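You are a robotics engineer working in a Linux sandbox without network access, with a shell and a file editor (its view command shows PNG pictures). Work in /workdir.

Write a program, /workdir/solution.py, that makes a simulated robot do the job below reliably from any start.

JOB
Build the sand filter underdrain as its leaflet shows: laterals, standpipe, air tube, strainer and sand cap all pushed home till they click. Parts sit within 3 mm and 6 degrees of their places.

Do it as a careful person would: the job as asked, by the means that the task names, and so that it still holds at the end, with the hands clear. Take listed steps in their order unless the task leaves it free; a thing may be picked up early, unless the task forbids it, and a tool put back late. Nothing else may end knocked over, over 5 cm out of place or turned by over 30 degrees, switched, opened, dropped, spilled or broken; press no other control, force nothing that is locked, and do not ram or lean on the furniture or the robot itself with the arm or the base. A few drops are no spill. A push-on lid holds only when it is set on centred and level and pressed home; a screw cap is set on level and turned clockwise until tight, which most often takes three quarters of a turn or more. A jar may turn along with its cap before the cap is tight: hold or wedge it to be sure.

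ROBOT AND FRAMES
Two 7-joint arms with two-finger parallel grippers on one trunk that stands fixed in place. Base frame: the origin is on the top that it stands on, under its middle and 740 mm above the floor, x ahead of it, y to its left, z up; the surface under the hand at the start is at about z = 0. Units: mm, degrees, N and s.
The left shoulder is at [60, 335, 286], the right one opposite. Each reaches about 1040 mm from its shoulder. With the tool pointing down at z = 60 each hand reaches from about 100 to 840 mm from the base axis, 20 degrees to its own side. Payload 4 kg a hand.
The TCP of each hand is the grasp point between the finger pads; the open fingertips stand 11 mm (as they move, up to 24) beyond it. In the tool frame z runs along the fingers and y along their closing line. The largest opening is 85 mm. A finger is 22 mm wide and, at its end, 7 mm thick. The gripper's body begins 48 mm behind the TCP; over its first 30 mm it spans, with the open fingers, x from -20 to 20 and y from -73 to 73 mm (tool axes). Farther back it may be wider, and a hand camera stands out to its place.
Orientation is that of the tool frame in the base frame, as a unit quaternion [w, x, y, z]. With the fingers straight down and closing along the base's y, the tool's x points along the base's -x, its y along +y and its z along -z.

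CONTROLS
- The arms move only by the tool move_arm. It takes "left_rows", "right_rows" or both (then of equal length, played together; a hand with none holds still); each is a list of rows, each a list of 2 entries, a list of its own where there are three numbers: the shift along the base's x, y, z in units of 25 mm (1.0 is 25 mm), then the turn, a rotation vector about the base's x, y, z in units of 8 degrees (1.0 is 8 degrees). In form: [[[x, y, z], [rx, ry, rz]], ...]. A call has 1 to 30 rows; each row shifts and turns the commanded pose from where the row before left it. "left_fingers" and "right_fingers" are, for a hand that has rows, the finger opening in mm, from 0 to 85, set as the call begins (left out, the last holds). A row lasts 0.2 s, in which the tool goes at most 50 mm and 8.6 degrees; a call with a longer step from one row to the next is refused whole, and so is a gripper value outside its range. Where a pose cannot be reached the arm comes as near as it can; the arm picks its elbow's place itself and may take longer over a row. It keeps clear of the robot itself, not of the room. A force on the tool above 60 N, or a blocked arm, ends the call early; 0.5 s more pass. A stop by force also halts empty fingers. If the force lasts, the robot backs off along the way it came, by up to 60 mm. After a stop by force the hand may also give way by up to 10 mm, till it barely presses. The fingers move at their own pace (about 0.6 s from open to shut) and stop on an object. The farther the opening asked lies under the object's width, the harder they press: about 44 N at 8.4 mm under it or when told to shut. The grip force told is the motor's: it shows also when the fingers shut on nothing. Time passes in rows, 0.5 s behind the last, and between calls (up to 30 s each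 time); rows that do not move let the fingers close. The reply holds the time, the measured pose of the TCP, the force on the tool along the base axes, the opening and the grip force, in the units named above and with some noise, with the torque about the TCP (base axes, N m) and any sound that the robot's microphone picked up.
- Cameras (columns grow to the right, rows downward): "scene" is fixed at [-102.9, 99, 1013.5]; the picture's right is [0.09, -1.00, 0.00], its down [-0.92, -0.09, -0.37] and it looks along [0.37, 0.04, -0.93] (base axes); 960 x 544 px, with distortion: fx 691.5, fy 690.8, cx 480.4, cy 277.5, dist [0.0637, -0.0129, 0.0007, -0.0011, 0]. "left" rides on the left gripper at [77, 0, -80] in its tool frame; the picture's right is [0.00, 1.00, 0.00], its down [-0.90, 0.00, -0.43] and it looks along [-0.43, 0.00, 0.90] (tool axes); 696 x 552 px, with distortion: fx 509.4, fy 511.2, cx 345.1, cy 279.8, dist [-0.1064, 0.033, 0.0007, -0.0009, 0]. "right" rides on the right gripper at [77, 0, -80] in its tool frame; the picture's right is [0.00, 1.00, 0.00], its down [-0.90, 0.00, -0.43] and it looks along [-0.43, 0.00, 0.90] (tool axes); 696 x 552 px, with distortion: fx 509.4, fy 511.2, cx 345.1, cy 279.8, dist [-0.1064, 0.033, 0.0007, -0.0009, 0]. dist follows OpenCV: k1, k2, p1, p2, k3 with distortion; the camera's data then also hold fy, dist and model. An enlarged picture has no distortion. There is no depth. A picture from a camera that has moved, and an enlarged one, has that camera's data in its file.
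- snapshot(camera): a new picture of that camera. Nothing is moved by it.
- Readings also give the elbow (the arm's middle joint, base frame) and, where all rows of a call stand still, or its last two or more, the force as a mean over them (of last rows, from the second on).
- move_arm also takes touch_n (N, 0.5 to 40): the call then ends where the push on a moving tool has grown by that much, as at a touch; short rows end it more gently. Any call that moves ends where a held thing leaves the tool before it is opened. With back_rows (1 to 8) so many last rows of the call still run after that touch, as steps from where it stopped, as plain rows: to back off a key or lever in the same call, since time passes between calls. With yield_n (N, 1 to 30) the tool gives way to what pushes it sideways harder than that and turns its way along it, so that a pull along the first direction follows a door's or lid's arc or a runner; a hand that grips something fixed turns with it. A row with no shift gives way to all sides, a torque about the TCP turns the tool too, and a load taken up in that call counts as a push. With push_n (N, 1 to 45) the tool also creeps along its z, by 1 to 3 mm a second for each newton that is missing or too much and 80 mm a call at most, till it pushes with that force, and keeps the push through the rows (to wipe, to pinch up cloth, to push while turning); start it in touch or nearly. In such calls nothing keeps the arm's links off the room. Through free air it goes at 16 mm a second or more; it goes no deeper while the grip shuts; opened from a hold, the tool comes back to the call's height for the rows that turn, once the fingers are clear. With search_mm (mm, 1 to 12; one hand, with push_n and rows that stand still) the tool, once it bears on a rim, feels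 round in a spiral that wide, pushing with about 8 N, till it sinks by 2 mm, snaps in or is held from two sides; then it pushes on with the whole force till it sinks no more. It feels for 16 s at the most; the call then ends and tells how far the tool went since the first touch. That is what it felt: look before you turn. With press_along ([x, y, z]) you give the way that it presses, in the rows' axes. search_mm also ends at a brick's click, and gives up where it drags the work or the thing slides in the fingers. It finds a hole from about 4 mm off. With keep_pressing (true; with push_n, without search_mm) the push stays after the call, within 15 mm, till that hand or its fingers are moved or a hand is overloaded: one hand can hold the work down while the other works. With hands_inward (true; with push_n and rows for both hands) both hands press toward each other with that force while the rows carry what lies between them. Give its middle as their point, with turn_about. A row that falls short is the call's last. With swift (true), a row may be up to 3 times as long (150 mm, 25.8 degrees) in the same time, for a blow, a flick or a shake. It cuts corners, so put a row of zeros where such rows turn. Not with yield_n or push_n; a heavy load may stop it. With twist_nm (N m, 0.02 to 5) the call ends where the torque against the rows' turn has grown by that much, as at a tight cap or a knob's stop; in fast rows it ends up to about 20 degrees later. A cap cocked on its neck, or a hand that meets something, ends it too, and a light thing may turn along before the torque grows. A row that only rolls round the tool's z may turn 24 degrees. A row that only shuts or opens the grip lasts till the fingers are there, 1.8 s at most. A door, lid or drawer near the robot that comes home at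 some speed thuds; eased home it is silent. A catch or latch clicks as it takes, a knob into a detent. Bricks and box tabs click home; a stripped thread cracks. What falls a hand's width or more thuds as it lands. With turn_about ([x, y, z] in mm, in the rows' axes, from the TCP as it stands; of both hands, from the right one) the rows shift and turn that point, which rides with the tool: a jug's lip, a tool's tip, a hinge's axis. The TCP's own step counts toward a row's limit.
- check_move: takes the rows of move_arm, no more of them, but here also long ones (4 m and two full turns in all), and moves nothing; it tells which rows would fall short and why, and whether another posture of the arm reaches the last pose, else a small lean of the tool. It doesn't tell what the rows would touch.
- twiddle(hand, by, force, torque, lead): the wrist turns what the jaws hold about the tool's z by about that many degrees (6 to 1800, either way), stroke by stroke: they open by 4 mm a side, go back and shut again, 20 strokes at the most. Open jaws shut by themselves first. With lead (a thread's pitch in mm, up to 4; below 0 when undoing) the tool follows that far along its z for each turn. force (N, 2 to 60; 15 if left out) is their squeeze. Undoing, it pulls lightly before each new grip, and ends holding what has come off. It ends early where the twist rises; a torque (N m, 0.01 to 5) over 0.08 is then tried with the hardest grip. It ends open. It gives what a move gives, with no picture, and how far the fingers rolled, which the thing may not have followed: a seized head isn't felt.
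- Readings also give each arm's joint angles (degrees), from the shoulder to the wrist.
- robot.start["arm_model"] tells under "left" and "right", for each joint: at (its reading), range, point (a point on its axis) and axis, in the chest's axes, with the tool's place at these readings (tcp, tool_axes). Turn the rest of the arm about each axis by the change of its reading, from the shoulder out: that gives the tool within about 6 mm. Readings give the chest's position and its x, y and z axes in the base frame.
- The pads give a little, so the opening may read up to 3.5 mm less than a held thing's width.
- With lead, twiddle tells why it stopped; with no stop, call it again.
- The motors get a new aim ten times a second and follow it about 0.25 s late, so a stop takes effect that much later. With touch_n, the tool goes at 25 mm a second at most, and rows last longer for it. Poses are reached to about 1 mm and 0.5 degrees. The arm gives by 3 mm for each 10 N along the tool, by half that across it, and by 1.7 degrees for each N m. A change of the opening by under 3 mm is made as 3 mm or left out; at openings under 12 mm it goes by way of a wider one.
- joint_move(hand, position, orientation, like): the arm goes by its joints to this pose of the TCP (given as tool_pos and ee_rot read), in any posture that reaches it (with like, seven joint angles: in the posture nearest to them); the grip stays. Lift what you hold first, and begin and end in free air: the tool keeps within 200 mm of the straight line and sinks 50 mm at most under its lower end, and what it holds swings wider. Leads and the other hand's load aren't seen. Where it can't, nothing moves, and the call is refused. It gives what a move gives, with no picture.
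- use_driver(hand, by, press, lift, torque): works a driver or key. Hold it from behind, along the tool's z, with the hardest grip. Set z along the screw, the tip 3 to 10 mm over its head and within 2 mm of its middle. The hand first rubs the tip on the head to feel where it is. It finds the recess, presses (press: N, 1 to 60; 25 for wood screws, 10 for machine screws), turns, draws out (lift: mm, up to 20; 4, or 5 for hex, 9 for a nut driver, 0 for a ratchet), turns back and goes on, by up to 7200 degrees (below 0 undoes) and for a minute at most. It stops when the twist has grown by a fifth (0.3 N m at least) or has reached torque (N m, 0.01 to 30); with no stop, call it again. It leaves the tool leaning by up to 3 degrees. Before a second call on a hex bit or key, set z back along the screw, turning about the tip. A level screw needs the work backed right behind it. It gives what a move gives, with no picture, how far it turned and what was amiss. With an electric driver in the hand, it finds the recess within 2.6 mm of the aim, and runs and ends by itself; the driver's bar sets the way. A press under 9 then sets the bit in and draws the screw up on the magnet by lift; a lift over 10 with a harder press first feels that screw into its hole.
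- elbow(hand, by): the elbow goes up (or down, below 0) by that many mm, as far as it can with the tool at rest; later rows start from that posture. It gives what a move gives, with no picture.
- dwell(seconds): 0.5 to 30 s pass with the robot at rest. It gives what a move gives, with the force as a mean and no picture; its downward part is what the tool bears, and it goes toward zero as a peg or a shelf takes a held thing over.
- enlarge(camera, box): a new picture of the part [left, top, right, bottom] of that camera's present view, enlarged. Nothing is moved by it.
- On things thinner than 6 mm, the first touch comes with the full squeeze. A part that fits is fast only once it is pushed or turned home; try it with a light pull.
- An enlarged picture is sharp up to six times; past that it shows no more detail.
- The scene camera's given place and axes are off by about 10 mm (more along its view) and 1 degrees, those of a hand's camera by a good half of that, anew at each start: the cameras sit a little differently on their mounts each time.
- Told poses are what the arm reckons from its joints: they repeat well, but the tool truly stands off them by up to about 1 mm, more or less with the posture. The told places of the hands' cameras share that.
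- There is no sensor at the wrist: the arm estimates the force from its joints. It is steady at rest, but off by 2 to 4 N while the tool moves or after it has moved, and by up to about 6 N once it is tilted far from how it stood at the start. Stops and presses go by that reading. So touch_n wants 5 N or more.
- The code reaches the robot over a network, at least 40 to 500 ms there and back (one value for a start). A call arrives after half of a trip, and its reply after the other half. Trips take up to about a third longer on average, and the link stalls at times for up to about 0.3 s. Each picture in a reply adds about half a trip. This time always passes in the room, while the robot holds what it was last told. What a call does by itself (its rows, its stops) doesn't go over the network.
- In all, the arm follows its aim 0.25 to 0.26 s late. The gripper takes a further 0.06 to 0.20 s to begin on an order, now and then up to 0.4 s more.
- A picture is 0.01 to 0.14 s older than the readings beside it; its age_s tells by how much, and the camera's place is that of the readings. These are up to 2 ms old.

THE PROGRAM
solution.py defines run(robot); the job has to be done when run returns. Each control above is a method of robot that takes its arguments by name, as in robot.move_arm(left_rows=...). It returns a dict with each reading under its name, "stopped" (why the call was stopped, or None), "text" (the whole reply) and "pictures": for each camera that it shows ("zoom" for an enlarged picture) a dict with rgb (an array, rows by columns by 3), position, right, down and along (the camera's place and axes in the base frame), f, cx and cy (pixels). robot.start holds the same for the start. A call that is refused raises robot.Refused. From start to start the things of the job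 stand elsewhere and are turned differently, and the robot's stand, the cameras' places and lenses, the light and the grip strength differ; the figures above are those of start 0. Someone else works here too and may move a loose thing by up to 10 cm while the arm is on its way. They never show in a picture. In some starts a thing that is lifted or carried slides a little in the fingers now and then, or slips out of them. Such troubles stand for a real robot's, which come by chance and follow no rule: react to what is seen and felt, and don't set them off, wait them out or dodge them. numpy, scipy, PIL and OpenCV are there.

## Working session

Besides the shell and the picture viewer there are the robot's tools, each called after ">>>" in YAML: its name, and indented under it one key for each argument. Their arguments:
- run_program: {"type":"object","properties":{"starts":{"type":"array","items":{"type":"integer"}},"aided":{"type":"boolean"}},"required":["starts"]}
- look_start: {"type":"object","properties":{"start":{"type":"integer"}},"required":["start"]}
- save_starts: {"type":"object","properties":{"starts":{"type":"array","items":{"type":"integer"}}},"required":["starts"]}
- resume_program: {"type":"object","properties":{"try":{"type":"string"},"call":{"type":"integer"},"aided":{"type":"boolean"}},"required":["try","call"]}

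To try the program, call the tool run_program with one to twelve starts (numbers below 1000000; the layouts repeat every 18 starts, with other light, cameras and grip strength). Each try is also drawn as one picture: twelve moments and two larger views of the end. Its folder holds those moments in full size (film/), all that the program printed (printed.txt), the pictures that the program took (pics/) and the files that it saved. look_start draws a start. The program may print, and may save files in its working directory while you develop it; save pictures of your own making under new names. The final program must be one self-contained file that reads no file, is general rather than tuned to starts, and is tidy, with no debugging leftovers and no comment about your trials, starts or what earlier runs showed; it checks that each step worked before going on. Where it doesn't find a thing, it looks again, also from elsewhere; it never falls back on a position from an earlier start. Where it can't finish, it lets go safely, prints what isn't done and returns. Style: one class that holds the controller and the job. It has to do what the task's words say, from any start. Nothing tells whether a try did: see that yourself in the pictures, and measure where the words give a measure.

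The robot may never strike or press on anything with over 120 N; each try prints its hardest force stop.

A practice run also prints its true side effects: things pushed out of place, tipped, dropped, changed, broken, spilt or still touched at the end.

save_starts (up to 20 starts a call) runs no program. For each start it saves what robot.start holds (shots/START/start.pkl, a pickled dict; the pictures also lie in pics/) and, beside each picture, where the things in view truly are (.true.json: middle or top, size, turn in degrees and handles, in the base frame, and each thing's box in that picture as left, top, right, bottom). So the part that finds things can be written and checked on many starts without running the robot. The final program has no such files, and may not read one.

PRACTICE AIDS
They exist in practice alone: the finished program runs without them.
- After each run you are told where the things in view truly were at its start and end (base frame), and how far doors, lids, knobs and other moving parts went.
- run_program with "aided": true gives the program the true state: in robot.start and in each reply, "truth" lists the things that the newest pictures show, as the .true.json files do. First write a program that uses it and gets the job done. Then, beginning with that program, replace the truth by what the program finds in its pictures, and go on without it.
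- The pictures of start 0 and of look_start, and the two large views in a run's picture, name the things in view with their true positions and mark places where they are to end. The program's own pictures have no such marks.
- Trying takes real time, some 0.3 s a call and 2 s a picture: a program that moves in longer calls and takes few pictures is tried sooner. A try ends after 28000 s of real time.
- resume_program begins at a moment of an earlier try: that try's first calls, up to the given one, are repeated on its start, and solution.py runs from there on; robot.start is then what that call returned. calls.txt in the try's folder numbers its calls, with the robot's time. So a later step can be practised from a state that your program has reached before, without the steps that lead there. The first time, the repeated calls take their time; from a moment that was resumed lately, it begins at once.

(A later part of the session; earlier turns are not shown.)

```bash
cd /workdir; cat src/40_sight.py
```

```text
    # ------------------------------------------------------------------ pictures

    @staticmethod
    def camera_pose(picture):
        axes = np.array([picture["right"], picture["down"], picture["along"]]).T
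        return frame(picture["position"], Rotation.from_matrix(axes).as_matrix())

    def view_of(self, hand, picture):
        """A picture with its lens, and the balls of the robot that may hide things in it."""
        fingers = hand_balls(self.now[hand + "_width"])
        fingers = fingers[fingers[:, 2] > -65]
        centres, radii = self.arm_balls(OTHER[hand], self.joints(OTHER[hand])[None],
                                        self.carried_balls(OTHER[hand]))
        screens = np.r_[np.c_[moved(self.tool(hand), fingers[:, :3]), fingers[:, 3] + 2],
                        np.c_[centres[0], radii]]
        return Record(hand=hand, rgb=np.asarray(picture["rgb"], np.float32), screens=screens,
                      told=self.camera_pose(picture), centre=(picture["cx"], picture["cy"]),
                      focal=(picture["f"], picture.get("fy", picture["f"])),
                      lens=picture.get("dist", np.zeros(5)))

    def snapshot(self, hand):
        self.command("dwell", seconds=0.5)
        return self.view_of(hand, self.robot.snapshot(camera=hand)["pictures"][hand])

    def enlarged(self, view, points):
        """A sharper picture of these points, while the camera stands as it did for the view."""
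        size = np.array(view.rgb.shape[1::-1])
        pixels = self.project(view, points).clip(0, size)
        half = size / 2 * np.clip((np.ptp(pixels, axis=0) / size).max(), 0.2, 0.95)
        middle = ((pixels.min(0) + pixels.max(0)) / 2).clip(half, size - half)
        box = np.r_[middle - half, middle + half].astype(int).tolist()
        return self.view_of(view.hand, self.robot.enlarge(camera=view.hand, box=box)["pictures"]["zoom"])

    def eye(self, view):
        return view.told @ self.arms[view.hand].correction

    def project(self, view, points):
        seen = moved(inv(self.eye(view)), points)
        x, y = np.moveaxis(seen[..., :2] / seen[..., 2:].clip(1), -1, 0).clip(-1.5, 1.5)
        k1, k2, p1, p2, k3 = view.lens
        r2 = x * x + y * y
        gain = 1 + r2 * (k1 + r2 * (k2 + r2 * k3))
        return np.stack([x * gain + 2 * p1 * x * y + p2 * (r2 + 2 * x * x),
                         y * gain + 2 * p2 * x * y + p1 * (r2 + 2 * y * y)], -1) * view.focal + view.centre

    def in_sight(self, view, points, solids=()):
        """Which points lie in the picture, hidden neither by the robot nor by the solids."""
        eye, pixels = self.eye(view)[:3, 3], self.project(view, points)
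        seen = ((pixels > 4) & (pixels < np.array(view.rgb.shape[1::-1]) - 5)).all(1)
        rays, depth = unit(points - eye), norm(points - eye, axis=1)[:, None]
        offsets = view.screens[:, :3] - eye
        along = (rays @ offsets.T).clip(0, depth)
        miss = (offsets ** 2).sum(1) - along * (2 * rays @ offsets.T - along)
        seen &= (miss > view.screens[:, 3] ** 2).all(1)
        if len(solids) and seen.any():
            back = np.geomspace(2, min(depth.min() * 0.7, 330), 44)[:, None]
            samples = points[seen, None] - back * rays[seen, None]
            seen[seen] = distance(solids, samples, 0).min(1) > -0.6
        return seen

    # ------------------------------------------------------------------ fitting outlines

    @staticmethod
    def outline(shape, eye, spacing, fine):
        """Points along the edges that show from the eye, and the edges' directions.

        Creases count only between faces that look wider than fine.
        """
        points, ways, lines = [], [], list(shape.lines)
        for offset, section in shape.turned:
            section, centre = np.array(section, float), offset * X
            faces = (np.roll(section, -1, axis=0) - section)[:, ::-1] * (1, -1)
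            away, bearing = np.hypot(*(eye - centre)[:2]), np.arctan2(*(eye - centre)[1::-1])
            for k, (radius, height) in enumerate(section):
                if radius == 0:
                    continue
                angles = np.linspace(0, 2 * np.pi, int(6.3 * radius / spacing) + 8, endpoint=False)
                toward = unit(np.c_[away * np.cos(angles - bearing) - radius,
                                    np.full(len(angles), eye[2] - height)])
                before, after = toward @ faces[k - 1], toward @ faces[k]
                sharp = unit(faces[k - 1]) @ unit(faces[k]) < 0.78
                angles = angles[(before * after < 0) | sharp & (np.minimum(before, after) > fine)]
                outward = np.c_[np.cos(angles), np.sin(angles), 0 * angles]
                points.append(centre + radius * outward + height * Z)
                ways.append(np.cross(Z, outward))
                if faces[k, 0] > 2:
                    grazing = radius - faces[k, 1] / faces[k, 0] * (eye[2] - height)
                    for side in (-1, 1) if abs(grazing) < away else ():
                        outward = turn(Z, np.degrees(bearing + side * np.arccos(grazing / away))) @ X
                        lines.append([centre + r * outward + z * Z
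                                      for r, z in (section[k], section[(k + 1) % len(section)])])
        for radius, height in shape.stripes if fine < 0.8 else ():
            outward = turn(Z, np.arange(0, 360, 115 * spacing / radius)) @ X
            outward = outward[outward @ unit(eye - height * Z) > 0.4]
            points.append(radius * outward + height * Z)
            ways.append(np.cross(Z, outward))
        for a, b in np.array(lines, float):
            count = int(norm(b - a) / spacing + 0.7)
            points.append(a + np.outer((np.arange(count) + 0.5) / max(count, 1), b - a))
            ways.append(np.tile(unit(b - a), (count, 1)))
        points, ways = np.concatenate(points), np.concatenate(ways)
        rays = points[:, None] + np.arange(1.5, 70, 1.3)[:, None] * unit(eye - points)[:, None]
        shows = distance(shape.solids, rays, 0).min(1) > -0.6
        return points[shows], ways[shows]

    @staticmethod
    def contrast(image, pixels, normals, step, count):
        """The strength of edges along each normal, count steps to either side of its pixel."""
        image = cv2.GaussianBlur(image, None, 0.4 * step) if step > 1.5 else image
        across = np.arange(-count, count + 1)[:, None] * step * normals[:, None]
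        along = (normals[:, None, ::-1] * (1, -1)) * max(step, 1.2)
        profile = sum(cv2.remap(image, (pixels[:, None] + across + k * along).astype(np.float32),
                                None, cv2.INTER_LINEAR, borderMode=cv2.BORDER_REPLICATE)
                      for k in (-1, 0, 1)) / 3
        slope = gaussian_filter1d(profile, 1.1, axis=1, order=1, mode="nearest")
        grey = slope.mean(2, keepdims=True)
        strength = np.sqrt(grey[..., 0] ** 2 + 2 * ((slope - grey) ** 2).sum(2))
        return strength / (profile.mean((1, 2))[:, None] + 30) / FAINT_EDGE

    def fit(self, view, shape, pose, spread, axes=np.eye(3), solids=(), focus=None):
        """The pose near a guess that lays a shape's outline on the picture's edges.

        spread: how far the guess may be off, along and about the given axes. focus: the span
        of the part's length that counts. The result tells what share of the outline is in
        sight and what share of that lies on edges, or is None if too little shows.
        """
        low, high = focus or (0, shape.length)
        pivot = frame(moved(pose, Z[None] * (low + high) / 2)[0], axes)
        scale = view.focal[0] / norm(self.eye(view)[:3, 3] - pivot[:3, 3])
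        grain = max(1, 0.13 * scale)
        spacing = max(3 * grain / scale, shape.radius / 30, (high - low) / 100)
        state, spread, image = np.zeros(6), np.array(spread, float), view.rgb
        if shape.grooves:
            size = 2 * int(0.7 * shape.grooves * scale + 1.5) + 1
            image = cv2.morphologyEx(image, cv2.MORPH_CLOSE, np.ones((size, size)))

        def posed(state):
            return pivot @ screw(state * spread) @ inv(pivot) @ pose

        for stage, width in enumerate((1, 0.3, 0, 0, 0, 0)):
            if stage < 3:
                edges = []
                for member, place in shape.members or [(shape, np.eye(4))]:
                    eye = (inv(posed(state) @ place) @ self.eye(view))[:3, 3]
                    points, ways = self.outline(member, eye, spacing, 2.5 * grain / scale)
                    edges.append((moved(place, points), ways @ place[:3, :3].T))
                points, ways = map(np.concatenate, zip(*edges))
                seen = (points[:, 2] >= low - 0.1) & (points[:, 2] <= high + 0.1)
                whole = seen.sum()
                seen &= self.in_sight(view, moved(posed(state), points), solids)
                if seen.sum() < 15:
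                    return None
                points, ways = points[seen], ways[seen]
            pixels = self.project(view, moved(posed(state), points))
            normals = unit(self.project(view, moved(posed(state), points + 0.1 * ways)) - pixels)
            normals = normals[:, ::-1] * (1, -1)
            nudged = self.project(view, moved(posed(state + 0.01 * np.eye(6)), points))
            rates = ((nudged - pixels) * normals).sum(2).T / 0.01
            if width:
                reach = 2.5 * width * np.percentile(norm(rates, axis=1), 80) + 4 * grain
                step = max(grain, reach / 36)
                table = self.contrast(image, pixels, normals, step, int(reach / step))
                state = self.best_overlay(table, rates / step, state, width)
                continue
            table = self.contrast(image, pixels, normals, 0.7 * grain, 8)
            left, middle, right = table[:, :-2], table[:, 1:-1], table[:, 2:]
            offsets = np.arange(-7, 8) + (right - left) / (4 * middle - 2 * left - 2 * right).clip(1e-6)
            merit = middle ** 2 / (1 + middle ** 2) * ((middle > left) & (middle >= right))
            pick = np.arange(len(table)), np.argmax(merit * np.exp(-(offsets / 4) ** 2), axis=1)
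            offsets, merit = 0.7 * grain * offsets[pick].clip(-8, 8), merit[pick]
            weights = merit / (1 + (offsets / (grain * (1.2 if stage < 4 else 0.7))) ** 2)
            weights *= 80 / max(len(weights), 40) / grain ** 2
            normal = (rates.T * weights) @ rates + np.eye(6)
            state = state + np.linalg.solve(normal, rates.T @ (weights * offsets) - state)
        hits = merit * np.exp(-(offsets / (1.5 * grain)) ** 2)
        return Record(pose=posed(state), share=hits.mean(), shown=len(hits) / whole,
                      evidence=(hits - 0.45).sum() * spacing, view=view, points=points,
                      normals=normals, marks=(pixels * normals).sum(1) + offsets, weights=weights)

    def best_overlay(self, table, rates, state, width):
        """A random search, narrowing as it goes, for the state that meets the most edges."""
        table = table ** 2 / (2 + table ** 2)
        rows, middle = np.arange(len(table)), table.shape[1] // 2
        mean, scatter = np.zeros(6), np.eye(6) * width ** 2
        for _ in range(7):
            draws = self.random.multivariate_normal(mean, scatter, 700, method="cholesky")
            blur = 0.2 * np.sqrt(((rates @ scatter) * rates).sum(1).mean()) + 0.3
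            index = np.rint(draws @ rates.T + middle).astype(int).clip(0, 2 * middle)
            merit = gaussian_filter1d(table, blur, axis=1)[rows, index].mean(1)
            best = np.argsort(0.004 * ((state + draws) ** 2).sum(1) - merit)[:35]
            mean = draws[best].mean(0)
            scatter = 0.85 * np.cov(draws[best].T) + 0.1 * scatter
        return state + mean

    def calibrate(self, hand, fits):
        """Finds how the camera truly sits on the hand, from fits of the hub; gives the hub's pose."""
        arm, guess = self.arms[hand], upright(fits[0].pose)
        spread = np.r_[6, 6, 6, 1, 1, 1, 20, 20, 0.4, 0.2, 0.2, 5, [0.35] * 3 * len(fits)]

        def misfit(state):
            steps = state * spread
            arm.correction, errors = screw(steps[:6]), [state]
            for fit, stray in zip(fits, steps[12:].reshape(-1, 3)):
                pixels = self.project(fit.view, moved(guess @ screw(steps[6:12]), fit.points) + stray)
                errors.append(((pixels * fit.normals).sum(1) - fit.marks) * np.sqrt(fit.weights))
            return np.concatenate(errors)

        steps = least_squares(misfit, np.zeros(len(spread))).x * spread
        arm.correction = screw(steps[:6])
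        return guess @ screw(steps[6:12])
```

```bash
cd /workdir; cat src/45_find.py
```

```text
    # ------------------------------------------------------------------ finding things

    def chart(self, view):
        """The table from above as colours against the board's wood, and where it can be seen."""
        points = CHART.reshape(-1, 3)
        room = STAND if self.board.pose is None else self.room
        clear = self.in_sight(view, points) & (distance(room, points, 5) > 3)
        pixels = self.project(view, CHART).astype(np.float32)
        colours = np.log(8 + cv2.remap(cv2.GaussianBlur(view.rgb, None, 0.8), pixels, None,
                                       cv2.INTER_LINEAR))
        clear = clear.reshape(CHART.shape[:2])
        board = self.board.pose if self.board.pose is not None else frame(MIDDLE)
        wood = clear & (np.abs(moved(inv(board), CHART)[..., :2]) < (130, 220)).all(2)
        if wood.sum() > 3000 or self.arms[view.hand].wood is None:
            self.arms[view.hand].wood = np.median(colours[wood if wood.any() else clear], axis=0)
        red, green, blue = np.moveaxis(colours - self.arms[view.hand].wood, -1, 0)
        return Record(view=view, clear=clear, tints=np.dstack([red - green, blue - green, green]))

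    def floor(self, point):
        """The height of the board or the table at a point."""
        if self.board.pose is None:
            return 0
        return BOARD_TOP * (np.abs(moved(inv(self.board.pose), point[None])[0, :2]) < BOARD_HALF).all()

    @staticmethod
    def resting(kind, tilt):
        """The pose of a part that stands (0), lies (90) or is upside down (180) at the origin."""
        shape = KINDS[kind]
        height = shape.radius if tilt == 90 else shape.length / 2
        return frame(height * Z, turn(Y, tilt)) @ frame(-shape.length / 2 * Z)

    def patches(self, chart, kind):
        """Where a kind's colour shows in its shape, best first, each with the poses to try."""
        shape, eye = KINDS[kind], self.eye(chart.view)[:3, 3]
        low, high = np.array(shape.colour).T
        tinted = ((chart.tints > low) & (chart.tints < high)).all(2).astype(np.float32)
        for thing in self.things:
            if thing.pose is not None and thing.kind != "board" and kind != "board":
                for pose, size in self.solids_of(thing.kind, thing.pose):
                    corners = moved(pose, CORNERS * np.add(size[:3], 1.5)) - eye
                    shadow = eye + corners * (CHART[0, 0, 2] - eye[2]) / corners[:, 2:].clip(None, -1)
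                    cells = ((shadow - CHART[0, 0])[:, 1::-1] / CELL).round().astype(np.int32)
                    cv2.fillConvexPoly(tinted, cv2.convexHull(cells), 0)
        tinted[~chart.clear] = 0.25
        half = int(max(np.hypot(shape.length / 2, shape.radius), 45) / CELL) + 8
        cells = np.moveaxis(np.mgrid[-half:half + 1, -half:half + 1, :1], 0, -1)[:, :, 0] * CELL
        maps = []
        for tilt in shape.rests:
            rest = self.resting(kind, tilt)
            height = moved(rest, shape.length / 2 * Z[None])[0, 2]
            shrink = (eye[2] - BOARD_TOP - height) / (eye[2] - CHART[0, 0, 2])
            away = distance(self.solids_of(kind, rest), cells * shrink + (height - 0.5) * Z, 20)
            solid = distance([(p, (*s[:4], 0)) for p, s in self.solids_of(kind, rest)],
                             cells * shrink + (height - 0.5) * Z, 20)
            inside = (solid if tilt == 90 or kind == "cap" else away) <= 0
            around = (solid > 5) & (solid < 13)
            stencil = (inside / inside.sum() - 0.7 * around / around.sum()).astype(np.float32)
            yaws = {"board": range(-30, 31, 3), "hub": range(-30, 30, 6), "brace": range(0, 360, 10)}.get(
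                kind, np.arange(0, 180, min(15, 550 / max(shape.length, 1))) if tilt == 90 else [0])
            scores = np.array([cv2.filter2D(tinted, -1, cv2.warpAffine(
                stencil, cv2.getRotationMatrix2D((half, half), float(yaw), 1), stencil.shape),
                borderType=cv2.BORDER_CONSTANT) for yaw in yaws])
            maps.append((rest, height, scores.max(0), np.take(yaws, scores.argmax(0))))
        best = np.max([scores for _, _, scores, _ in maps], axis=0)
        rows, columns = np.indices(best.shape)
        while best.max() > 0.35:
            peak = np.unravel_index(best.argmax(), best.shape)
            near = np.hypot(rows - peak[0], columns - peak[1]) * CELL < max(25, shape.radius * 1.5)
            poses = []
            for rest, height, scores, yaws in maps:
                cell = np.unravel_index(np.argmax(scores * near), best.shape)
                height += self.floor(CHART[cell]) + shape.raised
                place = eye + (CHART[cell] - eye) * (eye[2] - height) / (eye[2] - CHART[cell][2])
                place[2] = self.floor(place) + shape.raised
                if shape.raised and shape.width:
                    axis = self.part_balls(kind, frame(place, turn(Z, yaws[cell])) @ rest)[:, :3] - 3 * Z
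                    cradled = distance(self.solids_of("board", self.board.pose)[2:], axis, 9).min() < 5
                    place[2] -= 0 if cradled else shape.raised
                twins = shape.twins if rest[2, 2] ** 2 < 0.5 or kind == "hub" else [0]
                poses += [frame(place, turn(Z, yaws[cell] + twin)) @ rest for twin in twins]
            best[near] = 0
            yield poses

    def settle(self, view, thing, poses, slack=1.0):
        """The best fit of a thing near any of the poses, as they are or propped up on something."""
        shape, solids = KINDS[thing.kind], self.neighbours(thing)
        yaw = np.clip(300 / max(shape.length, 2 * shape.radius), 1, 10)
        spread = np.array([4 * slack, 4 * slack, 0.5, 0.5, 0.5, yaw * slack])
        fits = [self.fit(view, shape, pose, spread, solids=solids) for pose in poses]
        flat = max(filter(None, fits), key=lambda fit: fit.evidence, default=None)
        if not shape.width or flat and flat.share > 0.8:
            return flat
        for pose in poses:
            middle = frame(moved(pose, shape.length / 2 * Z[None])[0])
            local = (inv(self.board.pose) @ middle)[:2, 3]
            side = np.argmax(np.abs(local) - BOARD_HALF)
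            outward = self.board.pose[:3, side] * np.sign(local[side])
            at_edge = abs(abs(local[side]) - BOARD_HALF[side]) < 45 and shape.length <= 50
            for tilt in (0, 10, 25) if at_edge else (0,):
                tipped = middle @ spin(np.cross(Z, outward), tilt) @ inv(middle) @ pose
                fit = self.fit(view, shape, tipped, spread + (0, 0, 4, 5, 5, 0), solids=solids)
                if fit:
                    fit.evidence -= 0.15 * abs(fit.evidence) + 3
                    fits.append(fit)
        return max(filter(None, fits), key=lambda fit: fit.evidence, default=None)

    def close_up(self, view, kind, pose, margin):
        shape = KINDS[kind]
        size = np.array([shape.radius, shape.radius, shape.length / 2]) + margin
        return self.enlarged(view, moved(pose, CORNERS * size + shape.length / 2 * Z))

    def search(self, chart, thing):
        """Looks for a lost thing all over a chart."""
        shape = KINDS[thing.kind]
        for _, poses in zip(range(4), self.patches(chart, thing.kind)):
            view = self.close_up(chart.view, thing.kind, poses[0], 22) if shape.width else chart.view
            fit = self.settle(view, thing, poses, 1 if shape.width else 2)
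            if fit and fit.share > 0.55 and fit.shown > 0.5:
                return self.put(thing, fit.pose)

    def put(self, thing, pose):
        """Notes a thing's pose, and that of all that goes with it."""
        thing.pose = pose
        if thing is self.board:
            self.room = STAND + [(pose @ local, size) for local, size in SURROUNDINGS]
        for fitted in self.fitted() if thing is self.hub else ():
            fitted.pose = pose @ fitted.seat

    def fitted(self, kinds=KINDS):
        return [thing for thing in self.things if thing.seat is not None and thing.kind in kinds]

    def assembly(self, kinds=KINDS):
        """The hub with what has been fitted to it, as one shape."""
        members = [(KINDS[thing.kind], thing.seat) for thing in self.fitted(kinds)]
        return Record(members=members, length=70, radius=51,
                      grooves=max(member.grooves for member, _ in members))

    def track(self, view):
        """Follows the known things in a picture, and forgets those that are no longer there."""
        for thing in self.things:
            if thing.pose is None or thing.seat is not None and thing is not self.hub:
                continue
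            shape = self.assembly() if thing is self.hub else KINDS[thing.kind]
            solids = self.neighbours(thing)
            fit = self.fit(view, shape, thing.pose, (3, 3, 0.3, 0.2, 0.2, 1.5), solids=solids)
            if fit and fit.shown > 0.3 and fit.share < 0.6:
                if KINDS[thing.kind].width:
                    fit = self.settle(self.close_up(view, thing.kind, thing.pose, 15), thing, [thing.pose])
                else:
                    fit = self.fit(view, shape, thing.pose, (12, 12, 0.3, 0.2, 0.2, 4), solids=solids)
            if fit and fit.shown > 0.3:
                if fit.share < 0.45:
                    thing.pose = None
                elif not KINDS[thing.kind].width:
                    self.put(thing, upright(fit.pose))
                elif norm((fit.pose - thing.pose)[:3, 3]) > 2.5:
                    self.put(thing, fit.pose)

    def overviews(self, hand):
        """Pictures of the table from one viewpoint after another."""
        self.rest(OTHER[hand])
        for target, slant, reach in VIEWPOINTS:
            if self.aim_camera(hand, np.array(target), reach, (0, 20, -20), SLANTS + slant):
                yield self.snapshot(hand)

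    def look_over(self, hand):
        """Brings the places of all things up to date, looking on while one is missing."""
        for view in self.overviews(hand):
            self.track(view)
            chart = self.chart(view)
            for thing in self.things:
                if thing.pose is None and thing.grip is None:
                    self.search(chart, thing)
            if all(thing.pose is not None or thing.grip is not None for thing in self.things):
                break
        if self.hub.pose is None or self.board.pose is None:
            raise Trouble("the board with the hub is not to be seen")

    def get_bearings(self, hand):
        """Finds the board and the hub, and calibrates a hand's camera by them."""
        for view in self.overviews(hand):
            for thing in (self.board, self.hub):
                chart = self.chart(view)
                if thing.pose is None:
                    self.search(chart, thing)
            if self.board.pose is not None and self.hub.pose is not None:
                break
        else:
            raise Trouble("the board with the hub is not to be seen")
        views, top = [view], self.hub.pose[:3, 3] + 45 * Z
        for heading, slant, offset in HUB_VIEWS:
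            if self.aim_camera(hand, top + offset, 200, heading + np.array([0, 15, -15]), SLANTS + slant):
                views.append(self.snapshot(hand))
        for spread in ((7, 7, 10, 1, 1, 2), (1.5, 1.5, 1.5, 0.5, 0.5, 0.5)):
            fits = [self.fit(view, KINDS["hub"], self.hub.pose, spread) for view in views]
            fits = [fit for fit in fits if fit and fit.share > 0.45]
            if len(fits) < 2:
                raise Trouble(f"the {hand} camera cannot be calibrated")
            self.put(self.hub, self.calibrate(hand, fits))
```

```bash
cd /workdir; cat src/50_plan.py
```

```text
    # ------------------------------------------------------------------ choosing grips

    @staticmethod
    def same_poses(kind, pose):
        """The poses of a part that cannot be told from this one."""
        if kind == "brace":
            return pose[None]
        ends = [pose] + [pose @ frame(KINDS[kind].length * Z, turn(X, 180))] * (kind == "air tube")
        return np.concatenate([end @ spin(Z, np.degrees(np.arctan2(-end[2, 1], -end[2, 0]))
                                          + np.arange(0, 360, 15)) for end in ends])

    @staticmethod
    def grips(kind, fitting):
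        """The penalties of a kind's grips, and the tool's poses in the part's frame."""
        shape = KINDS[kind]
        penalties, tips = zip(*shape.grips, *(() if fitting else shape.turning_grips))
        return np.array(penalties), np.array(tips) @ frame(-finger_reach(shape.width) * Z)

    def reaches(self, hand, thing, poses, grips, path):
        """All ways to have a hand at one of the poses with one of the grips, with their costs.

        path gives, for the tool's poses there and the part's, the poses to be passed.
        """
        pose, grip = (v.ravel() for v in np.indices((len(poses), len(grips))))
        tools = poses[pose] @ grips[grip]
        keep = (np.abs(tools[:, 2, 1]) < 0.75) & (tools[:, 2, 2] < 0.1)
        pose, grip, tools = pose[keep], grip[keep], tools[keep]
        index, track, cost = self.stations(
            hand, np.stack(path(tools, poses[pose]), 1), hand_balls(KINDS[thing.kind].width, FINGER_PLAY),
            self.solids(thing), self.rest_posture(OTHER[hand]))
        return Record(hand=hand, goal=pose[index], pose=poses[pose[index]], grip=grip[index],
                      track=track, cost=cost + 60 * np.abs(tools[index, 2, 1]))

    def takings(self, hand, thing, poses, grips):
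        def path(tools, _):
            return [tools @ frame(-70 * Z), tools @ frame(-30 * Z), tools, frame(50 * Z) @ tools]

        return self.reaches(hand, thing, poses, grips, path)

    def givings(self, hand, thing, poses, grips, fitting):
        def path(tools, poses):
            way = (KINDS[thing.kind].depth + HOVER) * poses[:, :3, 2] if fitting else HOVER * Z
            return [frame(way + 40 * Z) @ tools, frame(way) @ tools, tools, tools @ frame(-40 * Z)]

        ways = self.reaches(hand, thing, poses, grips, path)
        if fitting:
            ways.cost += self.weakness(thing, ways)
        return ways

    def weakness(self, thing, ways):
        """A cost for the ways in which the wrist may not bear the push."""
        if not KINDS[thing.kind].clicks or not len(ways.cost):
            return 0
        strength = self.strength(ways.hand, ways.track[:, 2], ways.pose[:, :3, 2])
        return 6 * (HARDEST_PUSH - strength).clip(0)

    def carries(self, hand, thing, starts, goals, fitting, penalties=0):
        """The ways to pick a thing up at any of the starts, costed up to the best of the goals."""
        grip_penalties, grips = self.grips(thing.kind, fitting)
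        take = self.takings(hand, thing, starts, grips)
        used = np.unique(take.grip)
        give = self.givings(hand, thing, goals, grips[used], fitting)
        onward = self.effort(take.track[:, -1], give.track[:, 0]) + give.cost
        onward += np.broadcast_to(penalties, len(goals))[give.goal]
        onward[take.grip[:, None] != used[give.grip]] = np.inf
        take.cost += grip_penalties[take.grip] + onward.min(1, initial=np.inf)
        take.grip = grips[take.grip]
        return take

    def choose(self, options, backed=False):
        """The cheapest of all these ways from where the arms are, or None.

        backed: the other hand is to hold the hub meanwhile, if it can.
        """
        choices = []
        for ways in options:
            cost = ways.cost + 0.5 * self.effort(self.joints(ways.hand), ways.track[:, 0])[0]
            for k in np.argsort(cost)[:8]:
                hold = self.holding(OTHER[ways.hand], ways.track[k, 2]) if backed else None
                choices.append(Record(
                    hand=ways.hand, pose=ways.pose[k], grip=ways.grip[k], posture=ways.track[k, 0],
                    hold=hold, cost=cost[k] + 200 * (backed and not hold)))
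                if hold or not backed:
                    break
        return min((c for c in choices if c.cost < np.inf), key=lambda c: c.cost, default=None)

    def holding(self, hand, other):
        """How a hand can press on the hub's ring, beside the other arm in that posture."""
        rotations = np.array([turn(Z, yaw) @ turn(Y, 180 + lean)
                              for yaw in range(0, 360, 20) for lean in (0, 15, -15, 28, -28)])
        heights = KINDS["hub"].length + 11 * np.abs(rotations[:, 2, 0])
        tools = (frame(self.hub.pose[:3, 3] + np.outer(heights, Z), rotations)
                 @ frame(-finger_reach(RIM_WIDTH) * Z))
        paths = np.stack([frame(45 * Z) @ tools, frame(4 * Z) @ tools], 1)
        index, track, cost = self.stations(hand, paths, hand_balls(RIM_WIDTH), self.solids(), other)
        if not len(index):
            return None
        cost += self.effort(self.joints(hand), track[:, 0])[0] + 80 * np.abs(rotations[index, 2, 0])
        return Record(posture=track[np.argmin(cost), 0], tool=tools[index[np.argmin(cost)]])

    def clearance(self, kind, poses, solids, limit):
        """The free space round a part in each of the poses."""
        balls = self.part_balls(kind, np.eye(4))
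        return (distance(solids, moved(poses, balls[:, :3]), balls[:, 3] + limit) - balls[:, 3]).min(1)

    def star(self):
        """The space that the laterals need."""
        return [block((0, 180), (-14, 14), (-60, 70), self.hub.pose @ spin(Z, a)) for a in BRANCHES]

    def free_seats(self, kind):
        taken = [thing.seat for thing in self.fitted([kind])]
        return [seat for seat in KINDS[kind].seats if not any(seat is other for other in taken)]

    def fitting_poses(self, thing):
        """The poses of a part in all those of its seats that nothing loose is in the way of."""
        shape, poses = KINDS[thing.kind], [np.zeros((0, 4, 4))]
        loose = [solid for other in self.things[2:]
                 if other is not thing and other.seat is None and other.pose is not None
                 for solid in self.solids_of(other.kind, other.pose)]
        for seat in self.free_seats(thing.kind):
            way = self.hub.pose @ seat @ frame(np.outer([0, shape.depth + HOVER], Z))
            if self.clearance(thing.kind, way, loose, 5).min() > 1:
                poses.append(self.same_poses(thing.kind, way[0]))
        return np.concatenate(poses)

    def parking_poses(self, thing):
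        """Free places on the board from which a part can be fitted later, with their costs."""
        shape = KINDS[thing.kind]
        spots = moved(self.board.pose, np.mgrid[-120:121:20, -270:271:20, :1].reshape(3, -1).T)
        obstacles = self.star() + self.neighbours(thing)[1:]
        poses, room = [], []
        for tilt in shape.rests[:2]:
            grid = (frame(spots[:, None], turn(Z, np.arange(0, 360, 30))) @ self.resting(thing.kind, tilt))
            gaps = self.clearance(thing.kind, grid.reshape(-1, 4, 4), obstacles, 45).reshape(len(spots), -1)
            for _ in range(5):
                best = np.argmax(gaps.mean(1) + gaps.max(1) - 0.03 * norm(spots - MIDDLE, axis=1))
                poses += list(grid[best, gaps[best] > 10])
                room += list(gaps[best, gaps[best] > 10])
                gaps[norm(spots - spots[best], axis=1) < 70] = -100
        poses, cost = np.reshape(poses, (-1, 4, 4)), np.full(len(poses), 400.0)
        seats = np.concatenate([self.same_poses(thing.kind, self.hub.pose @ seat)
                                for seat in self.free_seats(thing.kind)])
        for hand in OTHER:
            ways = self.carries(hand, thing, poses, seats, True)
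            np.minimum.at(cost, ways.goal, ways.cost)
        return poses, cost - 3 * np.array(room)
```

```bash
cd /workdir; cat src/60_job.py; cat dev/harness.py; cat solution.py
```

```text
    # ------------------------------------------------------------------ handling parts

    def force(self, hand):
        return np.array(self.now[hand + "_force"], float)

    def check_load(self, hand):
        thing = self.arms[hand].load
        if self.now[hand + "_width"] < KINDS[thing.kind].width - 4.5:
            self.arms[hand].load = thing.grip = None
            raise Trouble(f"the {thing.kind} is not in the fingers")

    def ease_to(self, hand, goal):
        """Goes to a pose among the things, ready to stop at a touch, and settles on it."""
        if self.slide(hand, goal, pace=5, touch_n=10):
            raise Trouble(f"the {hand} hand has touched something")
        self.command("dwell", seconds=0.5)
        if norm(between(self.tool(hand), goal)) > 0.4:
            self.slide(hand, goal)

    def grasp(self, thing, way):
        hand, shape = way.hand, KINDS[thing.kind]
        self.hand = hand
        self.rest(OTHER[hand])
        self.set_fingers(hand, shape.width + FINGER_PLAY)
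        self.travel(hand, way.posture)
        fit = self.settle(self.close_up(self.snapshot(hand), thing.kind, thing.pose, 14), thing, [way.pose], 0.7)
        if not fit or fit.share < 0.5:
            thing.pose = None
            raise Trouble(f"the {thing.kind} is not where it was")
        thing.pose = fit.pose
        self.slide(hand, fit.pose @ way.grip @ frame(-35 * Z))
        self.ease_to(hand, fit.pose @ way.grip)
        self.set_fingers(hand, shape.width - 10)
        self.arms[hand].load, thing.grip, thing.pose = thing, inv(self.tool(hand)) @ fit.pose, None
        self.check_load(hand)
        if self.now[hand + "_width"] > shape.width + 2:
            self.let_go(hand)
            raise Trouble(f"the {thing.kind} sits askew in the fingers")

    def lift(self, hand):
        self.slide(hand, frame(50 * Z) @ self.tool(hand), pace=10)
        self.check_load(hand)

    def let_go(self, hand):
        """Opens the fingers and draws them back."""
        thing = self.arms[hand].load
        self.set_fingers(hand, KINDS[thing.kind].width + FINGER_PLAY)
        self.arms[hand].load, thing.grip, thing.pose = None, None, self.tool(hand) @ thing.grip
        self.slide(hand, self.tool(hand) @ frame(-40 * Z), pace=8)

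    def measure_grip(self, hand, view):
        """Finds how the part sits in the fingers now."""
        thing, tool = self.arms[hand].load, self.tool(hand)
        shape = KINDS[thing.kind]
        focus = (0, min(shape.length, inv(thing.grip)[2, 3] + 15)) if shape.length > 60 else None
        for spread in ((1.5, 0.7, 1.5, 0.7, 1.5, 0.7), (6, 1, 6, 1.5, 6, 1.5)):
            fit = self.fit(view, shape, tool @ thing.grip, spread, tool[:3, :3], focus=focus)
            if fit and fit.share > 0.55:
                thing.grip = inv(tool) @ fit.pose
                return
        raise Trouble(f"the {thing.kind} is not to be made out in the fingers")

    def measure_seat(self, thing, view):
        """Finds where the hub, or the top of the pipe and the tube, stand before this camera."""
        high = KINDS[thing.kind].seats[0][2, 3] > 100
        shape = self.assembly(["standpipe", "air tube"] if high else ["hub"])
        solids = [solid for other in self.things[1:] if other.pose is not None
                  for solid in self.solids_of(other.kind, other.pose)]
        solids += self.solids_of(thing.kind, self.tool(view.hand) @ thing.grip)
        for scale in (1, 3):
            fit = self.fit(view, shape, self.hub.pose, np.multiply((1.5, 1.5, 1, 0.2, 0.2, 1), scale),
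                           solids=solids, focus=(220, 300) if high else None)
            if fit and fit.share > 0.5:
                return self.put(self.hub, fit.pose)

    def line_up(self, hand, seat, short, nudge=0):
        """Brings the held part onto its seat's axis, that far from home; gives the tool's pose at home."""
        thing = self.arms[hand].load
        axis, part = (self.hub.pose @ seat)[:3, 2], self.tool(hand) @ thing.grip
        home = self.hub.pose @ seat
        if thing.kind != "brace":
            across = unit(np.cross(part[:3, 1], axis))
            home[:3, :2] = np.c_[across, np.cross(axis, across)]
        home = frame(nudge * home[:3, 0]) @ home @ inv(thing.grip)
        self.ease_to(hand, frame(short * axis) @ home)
        return home

    def drive(self, hand, home, axis, limit):
        """Slides the held part home in short steps and pushes it with up to limit.

        The arm yields askew to a push, so each step also undoes its drift across the axis.
        Ends with the arm relaxed, and tells how far short of home the part has stayed.
        """
        start, unloaded = self.tool(hand), self.force(hand)
        ordered, free = np.zeros(6), start
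        for _ in range(60):
            pose, push = self.tool(hand), (self.force(hand) - unloaded) @ axis
            short = (pose - home)[:3, 3] @ axis
            if self.clicked or push > (limit if short < 5 else JAM) or short < -OVERRUN:
                break
            free = pose if push < 5 else free
            step = between(pose, free)
            step[:3] -= axis * (step[:3] @ axis + (6 if 25 < short < 55 else 3 if push < limit - 10 else 1.5))
            ordered += step
            if self.rows(hand, [step / 2] * 2):
                return short
        self.rows(hand, [(between(start, self.tool(hand)) - ordered) / 4] * 4)
        return short

    def hold_hub(self, hand, hold):
        self.set_fingers(hand, RIM_WIDTH)
        self.travel(hand, hold.posture)
        self.ease_to(hand, frame(3 * Z) @ hold.tool)
        self.rows(hand, np.zeros((6, 6)), push_n=HOLDING_PUSH, press_along=[0, 0, -1], keep_pressing=True)

    def release_hub(self, hand):
        self.rows(hand, [np.r_[8 * Z, 0, 0, 0]] * 7)

    def seat_view(self, hand, seat, short):
        thing = self.arms[hand].load
        shape = KINDS[thing.kind]
        reach = 30 if shape.length <= 50 else 45
        middle = moved(self.hub.pose @ seat, Z[None] * short)[0]
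        return self.enlarged(self.snapshot(hand), middle + CORNERS * reach)

    def insert(self, hand, seat, hold, engaged):
        """Puts the held part into its seat and pushes it home; tells whether it is home."""
        thing = self.arms[hand].load
        shape = KINDS[thing.kind]
        limit = HARDEST_PUSH if shape.clicks and (hold or thing.kind != "lateral") else JAM
        if hold:
            self.hold_hub(OTHER[hand], hold)
        self.clicked = False
        for nudge in (0, 0, 2, -2, 4, -4):
            gap = (inv(self.hub.pose @ seat) @ self.tool(hand) @ thing.grip)[2, 3] if engaged else shape.depth + HOVER
            for look in range(2):
                view = self.snapshot(hand)
                self.check_load(hand)
                self.measure_grip(hand, view)
                self.measure_seat(thing, view)
                home = self.line_up(hand, seat, gap, nudge * look)
            short = self.drive(hand, home, (self.hub.pose @ seat)[:3, 2], limit)
            self.check_load(hand)
            if self.clicked or short < 5:
                return self.clicked or not shape.clicks
            engaged = False
            self.slide(hand, frame((shape.depth + HOVER) * (self.hub.pose @ seat)[:3, 2]) @ home, pace=5)
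        raise Trouble(f"the {thing.kind} does not go in")

    def fit_part(self, thing):
        """Takes a part to its seat, or pushes it again if it is in but has not clicked."""
        shape, backed = KINDS[thing.kind], thing.kind == "lateral"
        starts, goals = self.same_poses(thing.kind, thing.pose), self.fitting_poses(thing)
        engaged = len(goals) and cdist(starts[:, :3, 3], goals[:, :3, 3]).min() < min(shape.depth, 12)
        if engaged:
            penalties, grips = self.grips(thing.kind, True)
            options = [self.takings(hand, thing, starts[starts[:, :3, 2] @ thing.pose[:3, 2] > 0], grips) for hand in OTHER]
            for ways in options:
                ways.cost += penalties[ways.grip] + 2 * self.weakness(thing, ways)
                ways.grip = grips[ways.grip]
            way = self.choose(options, backed)
        else:
            way = self.choose([self.carries(hand, thing, starts, goals, True) for hand in OTHER])
        if not way:
            return self.park(thing)
        hand = way.hand
        self.grasp(thing, way)
        if not engaged:
            self.lift(hand)
            way = self.choose([self.givings(hand, thing, goals, way.grip[None], True)], backed)
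            self.travel(hand, way.posture)
        seat = min(self.free_seats(thing.kind), key=lambda s: norm((self.hub.pose @ s - way.pose)[:3, 3]))
        home = self.insert(hand, seat, way.hold, engaged)
        self.let_go(hand)
        if way.hold:
            self.release_hub(OTHER[hand])
        if home:
            thing.seat, thing.pose = seat, self.hub.pose @ seat

    def park(self, thing):
        """Moves a part to a better place on the board."""
        goals, penalties = self.parking_poses(thing)
        starts = self.same_poses(thing.kind, thing.pose)
        way = self.choose([self.carries(hand, thing, starts, goals, False, penalties) for hand in OTHER])
        if not way:
            raise Trouble(f"the {thing.kind} cannot be reached")
        self.grasp(thing, way)
        self.lift(way.hand)
        self.put_down(way.hand, goals, penalties)

    def put_down(self, hand, goals, penalties):
        thing = self.arms[hand].load
        ways = self.givings(hand, thing, goals, inv(thing.grip)[None], False)
        ways.cost += penalties[ways.goal]
        way = self.choose([ways])
        if not way:
            raise Trouble(f"there is no place to put the {thing.kind} down")
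        self.travel(hand, way.posture)
        self.check_load(hand)
        self.measure_grip(hand, self.snapshot(hand))
        self.ease_to(hand, frame(5 * Z) @ way.pose @ inv(thing.grip))
        self.ease_to(hand, frame(0.5 * Z) @ way.pose @ inv(thing.grip))
        self.let_go(hand)

    # ------------------------------------------------------------------ the job

    def next_move(self):
        """Does the next thing that the leaflet asks for, or that has to come before it."""
        self.look_over(self.hand)
        loose = [thing for thing in self.things[2:] if thing.seat is None]
        kind = loose[0].kind
        if kind == "lateral":
            for thing in loose:
                if (thing.pose is not None and KINDS[thing.kind].length <= 50
                        and self.clearance(thing.kind, thing.pose[None], self.star(), 30)[0] < 18):
                    return self.park(thing)
        found = [thing for thing in loose if thing.kind == kind and thing.pose is not None]
        if not found:
            raise Trouble(f"the {kind} is not to be seen")
        self.fit_part(min(found, key=lambda thing: thing.pose[0, 3] - 999 * (
            norm((thing.pose - self.hub.pose)[:2, 3]) < 45)))

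    def recover(self):
        for hand, arm in self.arms.items():
            self.command("dwell", seconds=0.5)
            if self.tool(hand)[2, 3] < 330:
                self.slide(hand, frame(40 * Z) @ self.tool(hand), pace=8)
        for hand, arm in self.arms.items():
            if arm.load:
                self.check_load(hand)
                self.rest(OTHER[hand])
                self.put_down(hand, *self.parking_poses(arm.load))

    def build(self):
        for hand in OTHER:
            self.get_bearings(hand)
        for _ in range(40):
            if all(thing.seat is not None for thing in self.things[1:]):
                break
            try:
                self.next_move()
            except Trouble as trouble:
                print(trouble)
                self.recover()
        for hand in OTHER:
            self.rest(hand)


def run(robot):
    Builder(robot).build()
"""practice wrapper: logging, overlays, state dumps"""
import sys,os,time,pickle,traceback,json
sys.path.insert(0,'/workdir/dev')
import numpy as np, cv2
np.set_printoptions(precision=1,suppress=True,linewidth=200)
class Proxy:
    def __init__(s,robot,log): s.r=robot; s.n=0; s.start=robot.start; s.Refused=robot.Refused; s.log=log; s.truth={}; s.t=0; s.last=None
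    def __getattr__(s,name):
        f=getattr(s.r,name)
        def call(**k):
            s.n+=1
            try: rep=f(**k)
            except s.r.Refused as e: s.log(f'  REFUSED {name} {e}'); raise
            s.t=rep.get('time_s',s.t); s.last=rep
            if rep.get('stopped'): s.log('  STOP',name,rep['stopped'][:160])
            if rep.get('heard'): s.log('  HEARD',rep['heard'])
            for key in rep:
                if 'reach' in key or 'short' in key: s.log('  NOTE',key,str(rep[key])[:120])
            if rep.get('truth') and 'pictures' in rep and rep['pictures']: s.truth=rep['truth']
            return rep
        return call
NAMES={'brace':'tube brace','basket':'diffuser basket','strainer':'air strainer','cap':'sand cap','lateral':'slotted lateral','standpipe':'grey standpipe','air tube':'air tube','hub':'underdrain hub'}
def go(robot,M,resume=None,setup=None,body=None):
    out=open('log.txt','w')
    def log(*a): print(f'{P.n:4d} {P.t:6.1f}',*a,file=out,flush=True)
    P=Proxy(robot,log); B=M.Builder
    if resume:
        st=pickle.load(open(resume,'rb')); b=B.__new__(B); b.__dict__.update(st['b']); b.robot=P; P.n=st['n']
        for t in b.things:
            if t.seat is not None and t.kind!='hub': t.seat=min(M.KINDS[t.kind].seats,key=lambda s:np.abs(s-t.seat).sum())
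        b.command('dwell',seconds=0.5)
    else: b=B(P)
    os.makedirs('dbg',exist_ok=True); fits=[]
    def short(v):
        if isinstance(v,np.ndarray): return str(v[:3,3]) if v.shape==(4,4) else str(v) if v.size<8 else '..'
        if isinstance(v,M.Record): return getattr(v,'kind',None) or (f'{v.hand} cost {v.cost:.0f} lean {np.degrees(np.arcsin(np.clip(-v.grip[2,2],-1,1))):.0f} q{v.posture.round().astype(int)}' if hasattr(v,'cost') and np.ndim(v.grip)==2 else 'R')
        if isinstance(v,(float,np.floating)): return f'{v:.1f}'
        return str(v)[:30]
    def wrap(name,after=None,before=True):
        f=getattr(b,name)
        def g(*a,**k):
            if before: log(name,*map(short,a))
            r=f(*a,**k)
            if after: after(r,*a)
            return r
        setattr(b,name,g)
    def true(kind,pose):
        c=M.moved(pose,np.array([[-11.5*(kind=='brace'),0,M.KINDS[kind].length/2]]))[0]
        ts=[t for t in P.truth or [] if t['name']==NAMES[kind] and 'centre' in t]
        if not ts: return ''
        t=min(ts,key=lambda t:M.norm(t['centre']-c)); return f"err {c-t['centre']} tilt {np.degrees(np.arccos(np.clip(pose[2,2],-1,1))):.1f}/{t.get('tilt')}"
    def overlay(tag):
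        if not fits: return
        v=fits[-1].view; img=np.ascontiguousarray(v.rgb[:,:,::-1].astype(np.uint8))
        for f in fits:
            if f.view is not v: continue
            for p,k in zip(b.project(v,M.moved(f.pose,f.points)),f.weights/max(f.weights.max(),1e-9)): cv2.circle(img,tuple(np.rint(p*16).astype(int)),14,(0,255,0) if k>0.3 else (0,0,255),-1,cv2.LINE_AA,4)
        cv2.putText(img,f'{P.n} {tag}',(5,20),0,0.6,(0,255,255),2); cv2.imwrite(f'dbg/{P.n:04d}_{tag}.jpg',img); fits.clear()
    wrap('fit',lambda r,*a:r and fits.append(r),False)
    def settled(r,view,thing,*a):
        fits.clear()
        if r: fits.append(r); log('  settle',thing.kind,f'{r.share:.2f} {r.shown:.2f}',r.pose[:3,3],r.pose[:3,2].round(2),true(thing.kind,r.pose) if thing.kind in NAMES else ''); overlay('settle_'+thing.kind.replace(' ',''))
    wrap('settle',settled,False)
    wrap('track',lambda r,v:(log('  track',' '.join(f'{f.share:.2f}' for f in fits),'hub',b.hub.pose is not None and b.hub.pose[:3,3],'lost',[t.kind for t in b.things if t.pose is None]),overlay('track')),False)
    views=[]
    mg=b.measure_grip
    def measure_grip(hand,view):
        th=b.arms[hand].load; g0=th.grip.copy(); fits.clear()
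        pickle.dump(dict(view=M.Record(**{**vars(view),'rgb':view.rgb.astype(np.uint8)}),tool=b.tool(hand),hand=hand,things=b.things,arms=b.arms,truth=P.truth,now={k:v for k,v in b.now.items() if k not in('pictures','truth')}),open(f'dbg/{P.n:04d}.pkl','wb'))
        try: mg(hand,view)
        finally:
            d=M.between(g0,th.grip); log('  grip',[round(f.share,2) for f in fits],'d',d,true(th.kind,b.tool(hand)@th.grip))
            if sys.exc_info()[0]: overlay('gripfail')
    b.measure_grip=measure_grip
    ms=b.measure_seat
    def measure_seat(th,view):
        p0=b.hub.pose.copy(); k=len(fits); ms(th,view); z=M.frame(M.KINDS[th.kind].seats[0][2,3]*M.Z)
        log('  seat',[round(f.share,2) for f in fits[k:]],'d',M.between(p0@z,b.hub.pose@z),true('hub',b.hub.pose)); overlay('align')
    b.measure_seat=measure_seat
    dr=b.drive; rows=b.rows
    def drive(hand,home,axis,limit):
        tr=[]; f0=b.force(hand)
        def rows2(h,r,**k):
            x=rows(h,r,**k); d=(b.tool(h)-home)[:3,3]; F=b.force(h)-f0; tr.append(f'{d@axis:.1f}/{F@axis:.0f}({M.norm(d-axis*(d@axis)):.1f},{M.norm(F-axis*(F@axis)):.0f})'); return x
        b.rows=rows2; q0=b.joints(hand)
        try: r=dr(hand,home,axis,limit)
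        finally: b.rows=rows
        log('  drive',' '.join(tr),'clicked',b.clicked,f'str {b.strength(hand,b.joints(hand)[None],axis[None])[0]:.0f} q',b.joints(hand).round().astype(int)); return r
    b.drive=drive
    for n in ('get_bearings','look_over','fit_part','park','grasp','insert','put_down','recover'): wrap(n)
    wrap('lift',lambda r,h:log('  lifted w',b.now[h+'_width']),False)
    wrap('hold_hub',lambda r,h,*a:log('  holding F',b.force(h),'at',b.tool(h)[:3,3],b.tool(h)[:3,2],'planned',a[0].tool[:3,3]),False)
    wrap('calibrate',lambda r,h,fs:log('  calib',h,r[:3,3],[round(f.share,2) for f in fs],true('hub',r)),False)
    nm=b.next_move; plain=[k for k in b.__dict__ if not callable(b.__dict__[k]) and k!='robot']
    def next_move():
        pickle.dump(dict(n=P.n,b={k:b.__dict__[k] for k in plain if k!='now'}),open(f'dbg/state_{P.n:04d}.pkl','wb')); log('==== next_move')
        try: return nm()
        except M.Trouble as e: log('TROUBLE',e); raise
    b.next_move=next_move; b.log=log; b.P=P
    if resume: b.get_bearings=lambda h:None
    if setup: setup(b)
    t0=time.process_time()
    try: (body or B.build)(b)
    except Exception: log(traceback.format_exc()); print(traceback.format_exc()[-600:])
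    log('END cpu',round(time.process_time()-t0),'undone',[t.kind for t in b.things[1:] if t.seat is None]); print('END t',P.t,'undone',[t.kind for t in b.things[1:] if t.seat is None])
import sys,os
sys.path.insert(0,'/workdir/dev')
import main as M, harness
def run(robot):
    n=int(os.getcwd().split('start')[-1]) if 'start' in os.getcwd() else -1
    print(os.getcwd())
    def setup(b):
        if abs(robot.start['right_tool_pos'][0]-376.2)>0.3 or n>0:
            del b.things[2:8]
        nm=b.next_move; cnt=[0]
        def next_move():
            cnt[0]+=1
            if cnt[0]>7: raise SystemError('enough')
            nm()
        b.next_move=next_move
    harness.go(robot,M,setup=setup)
```

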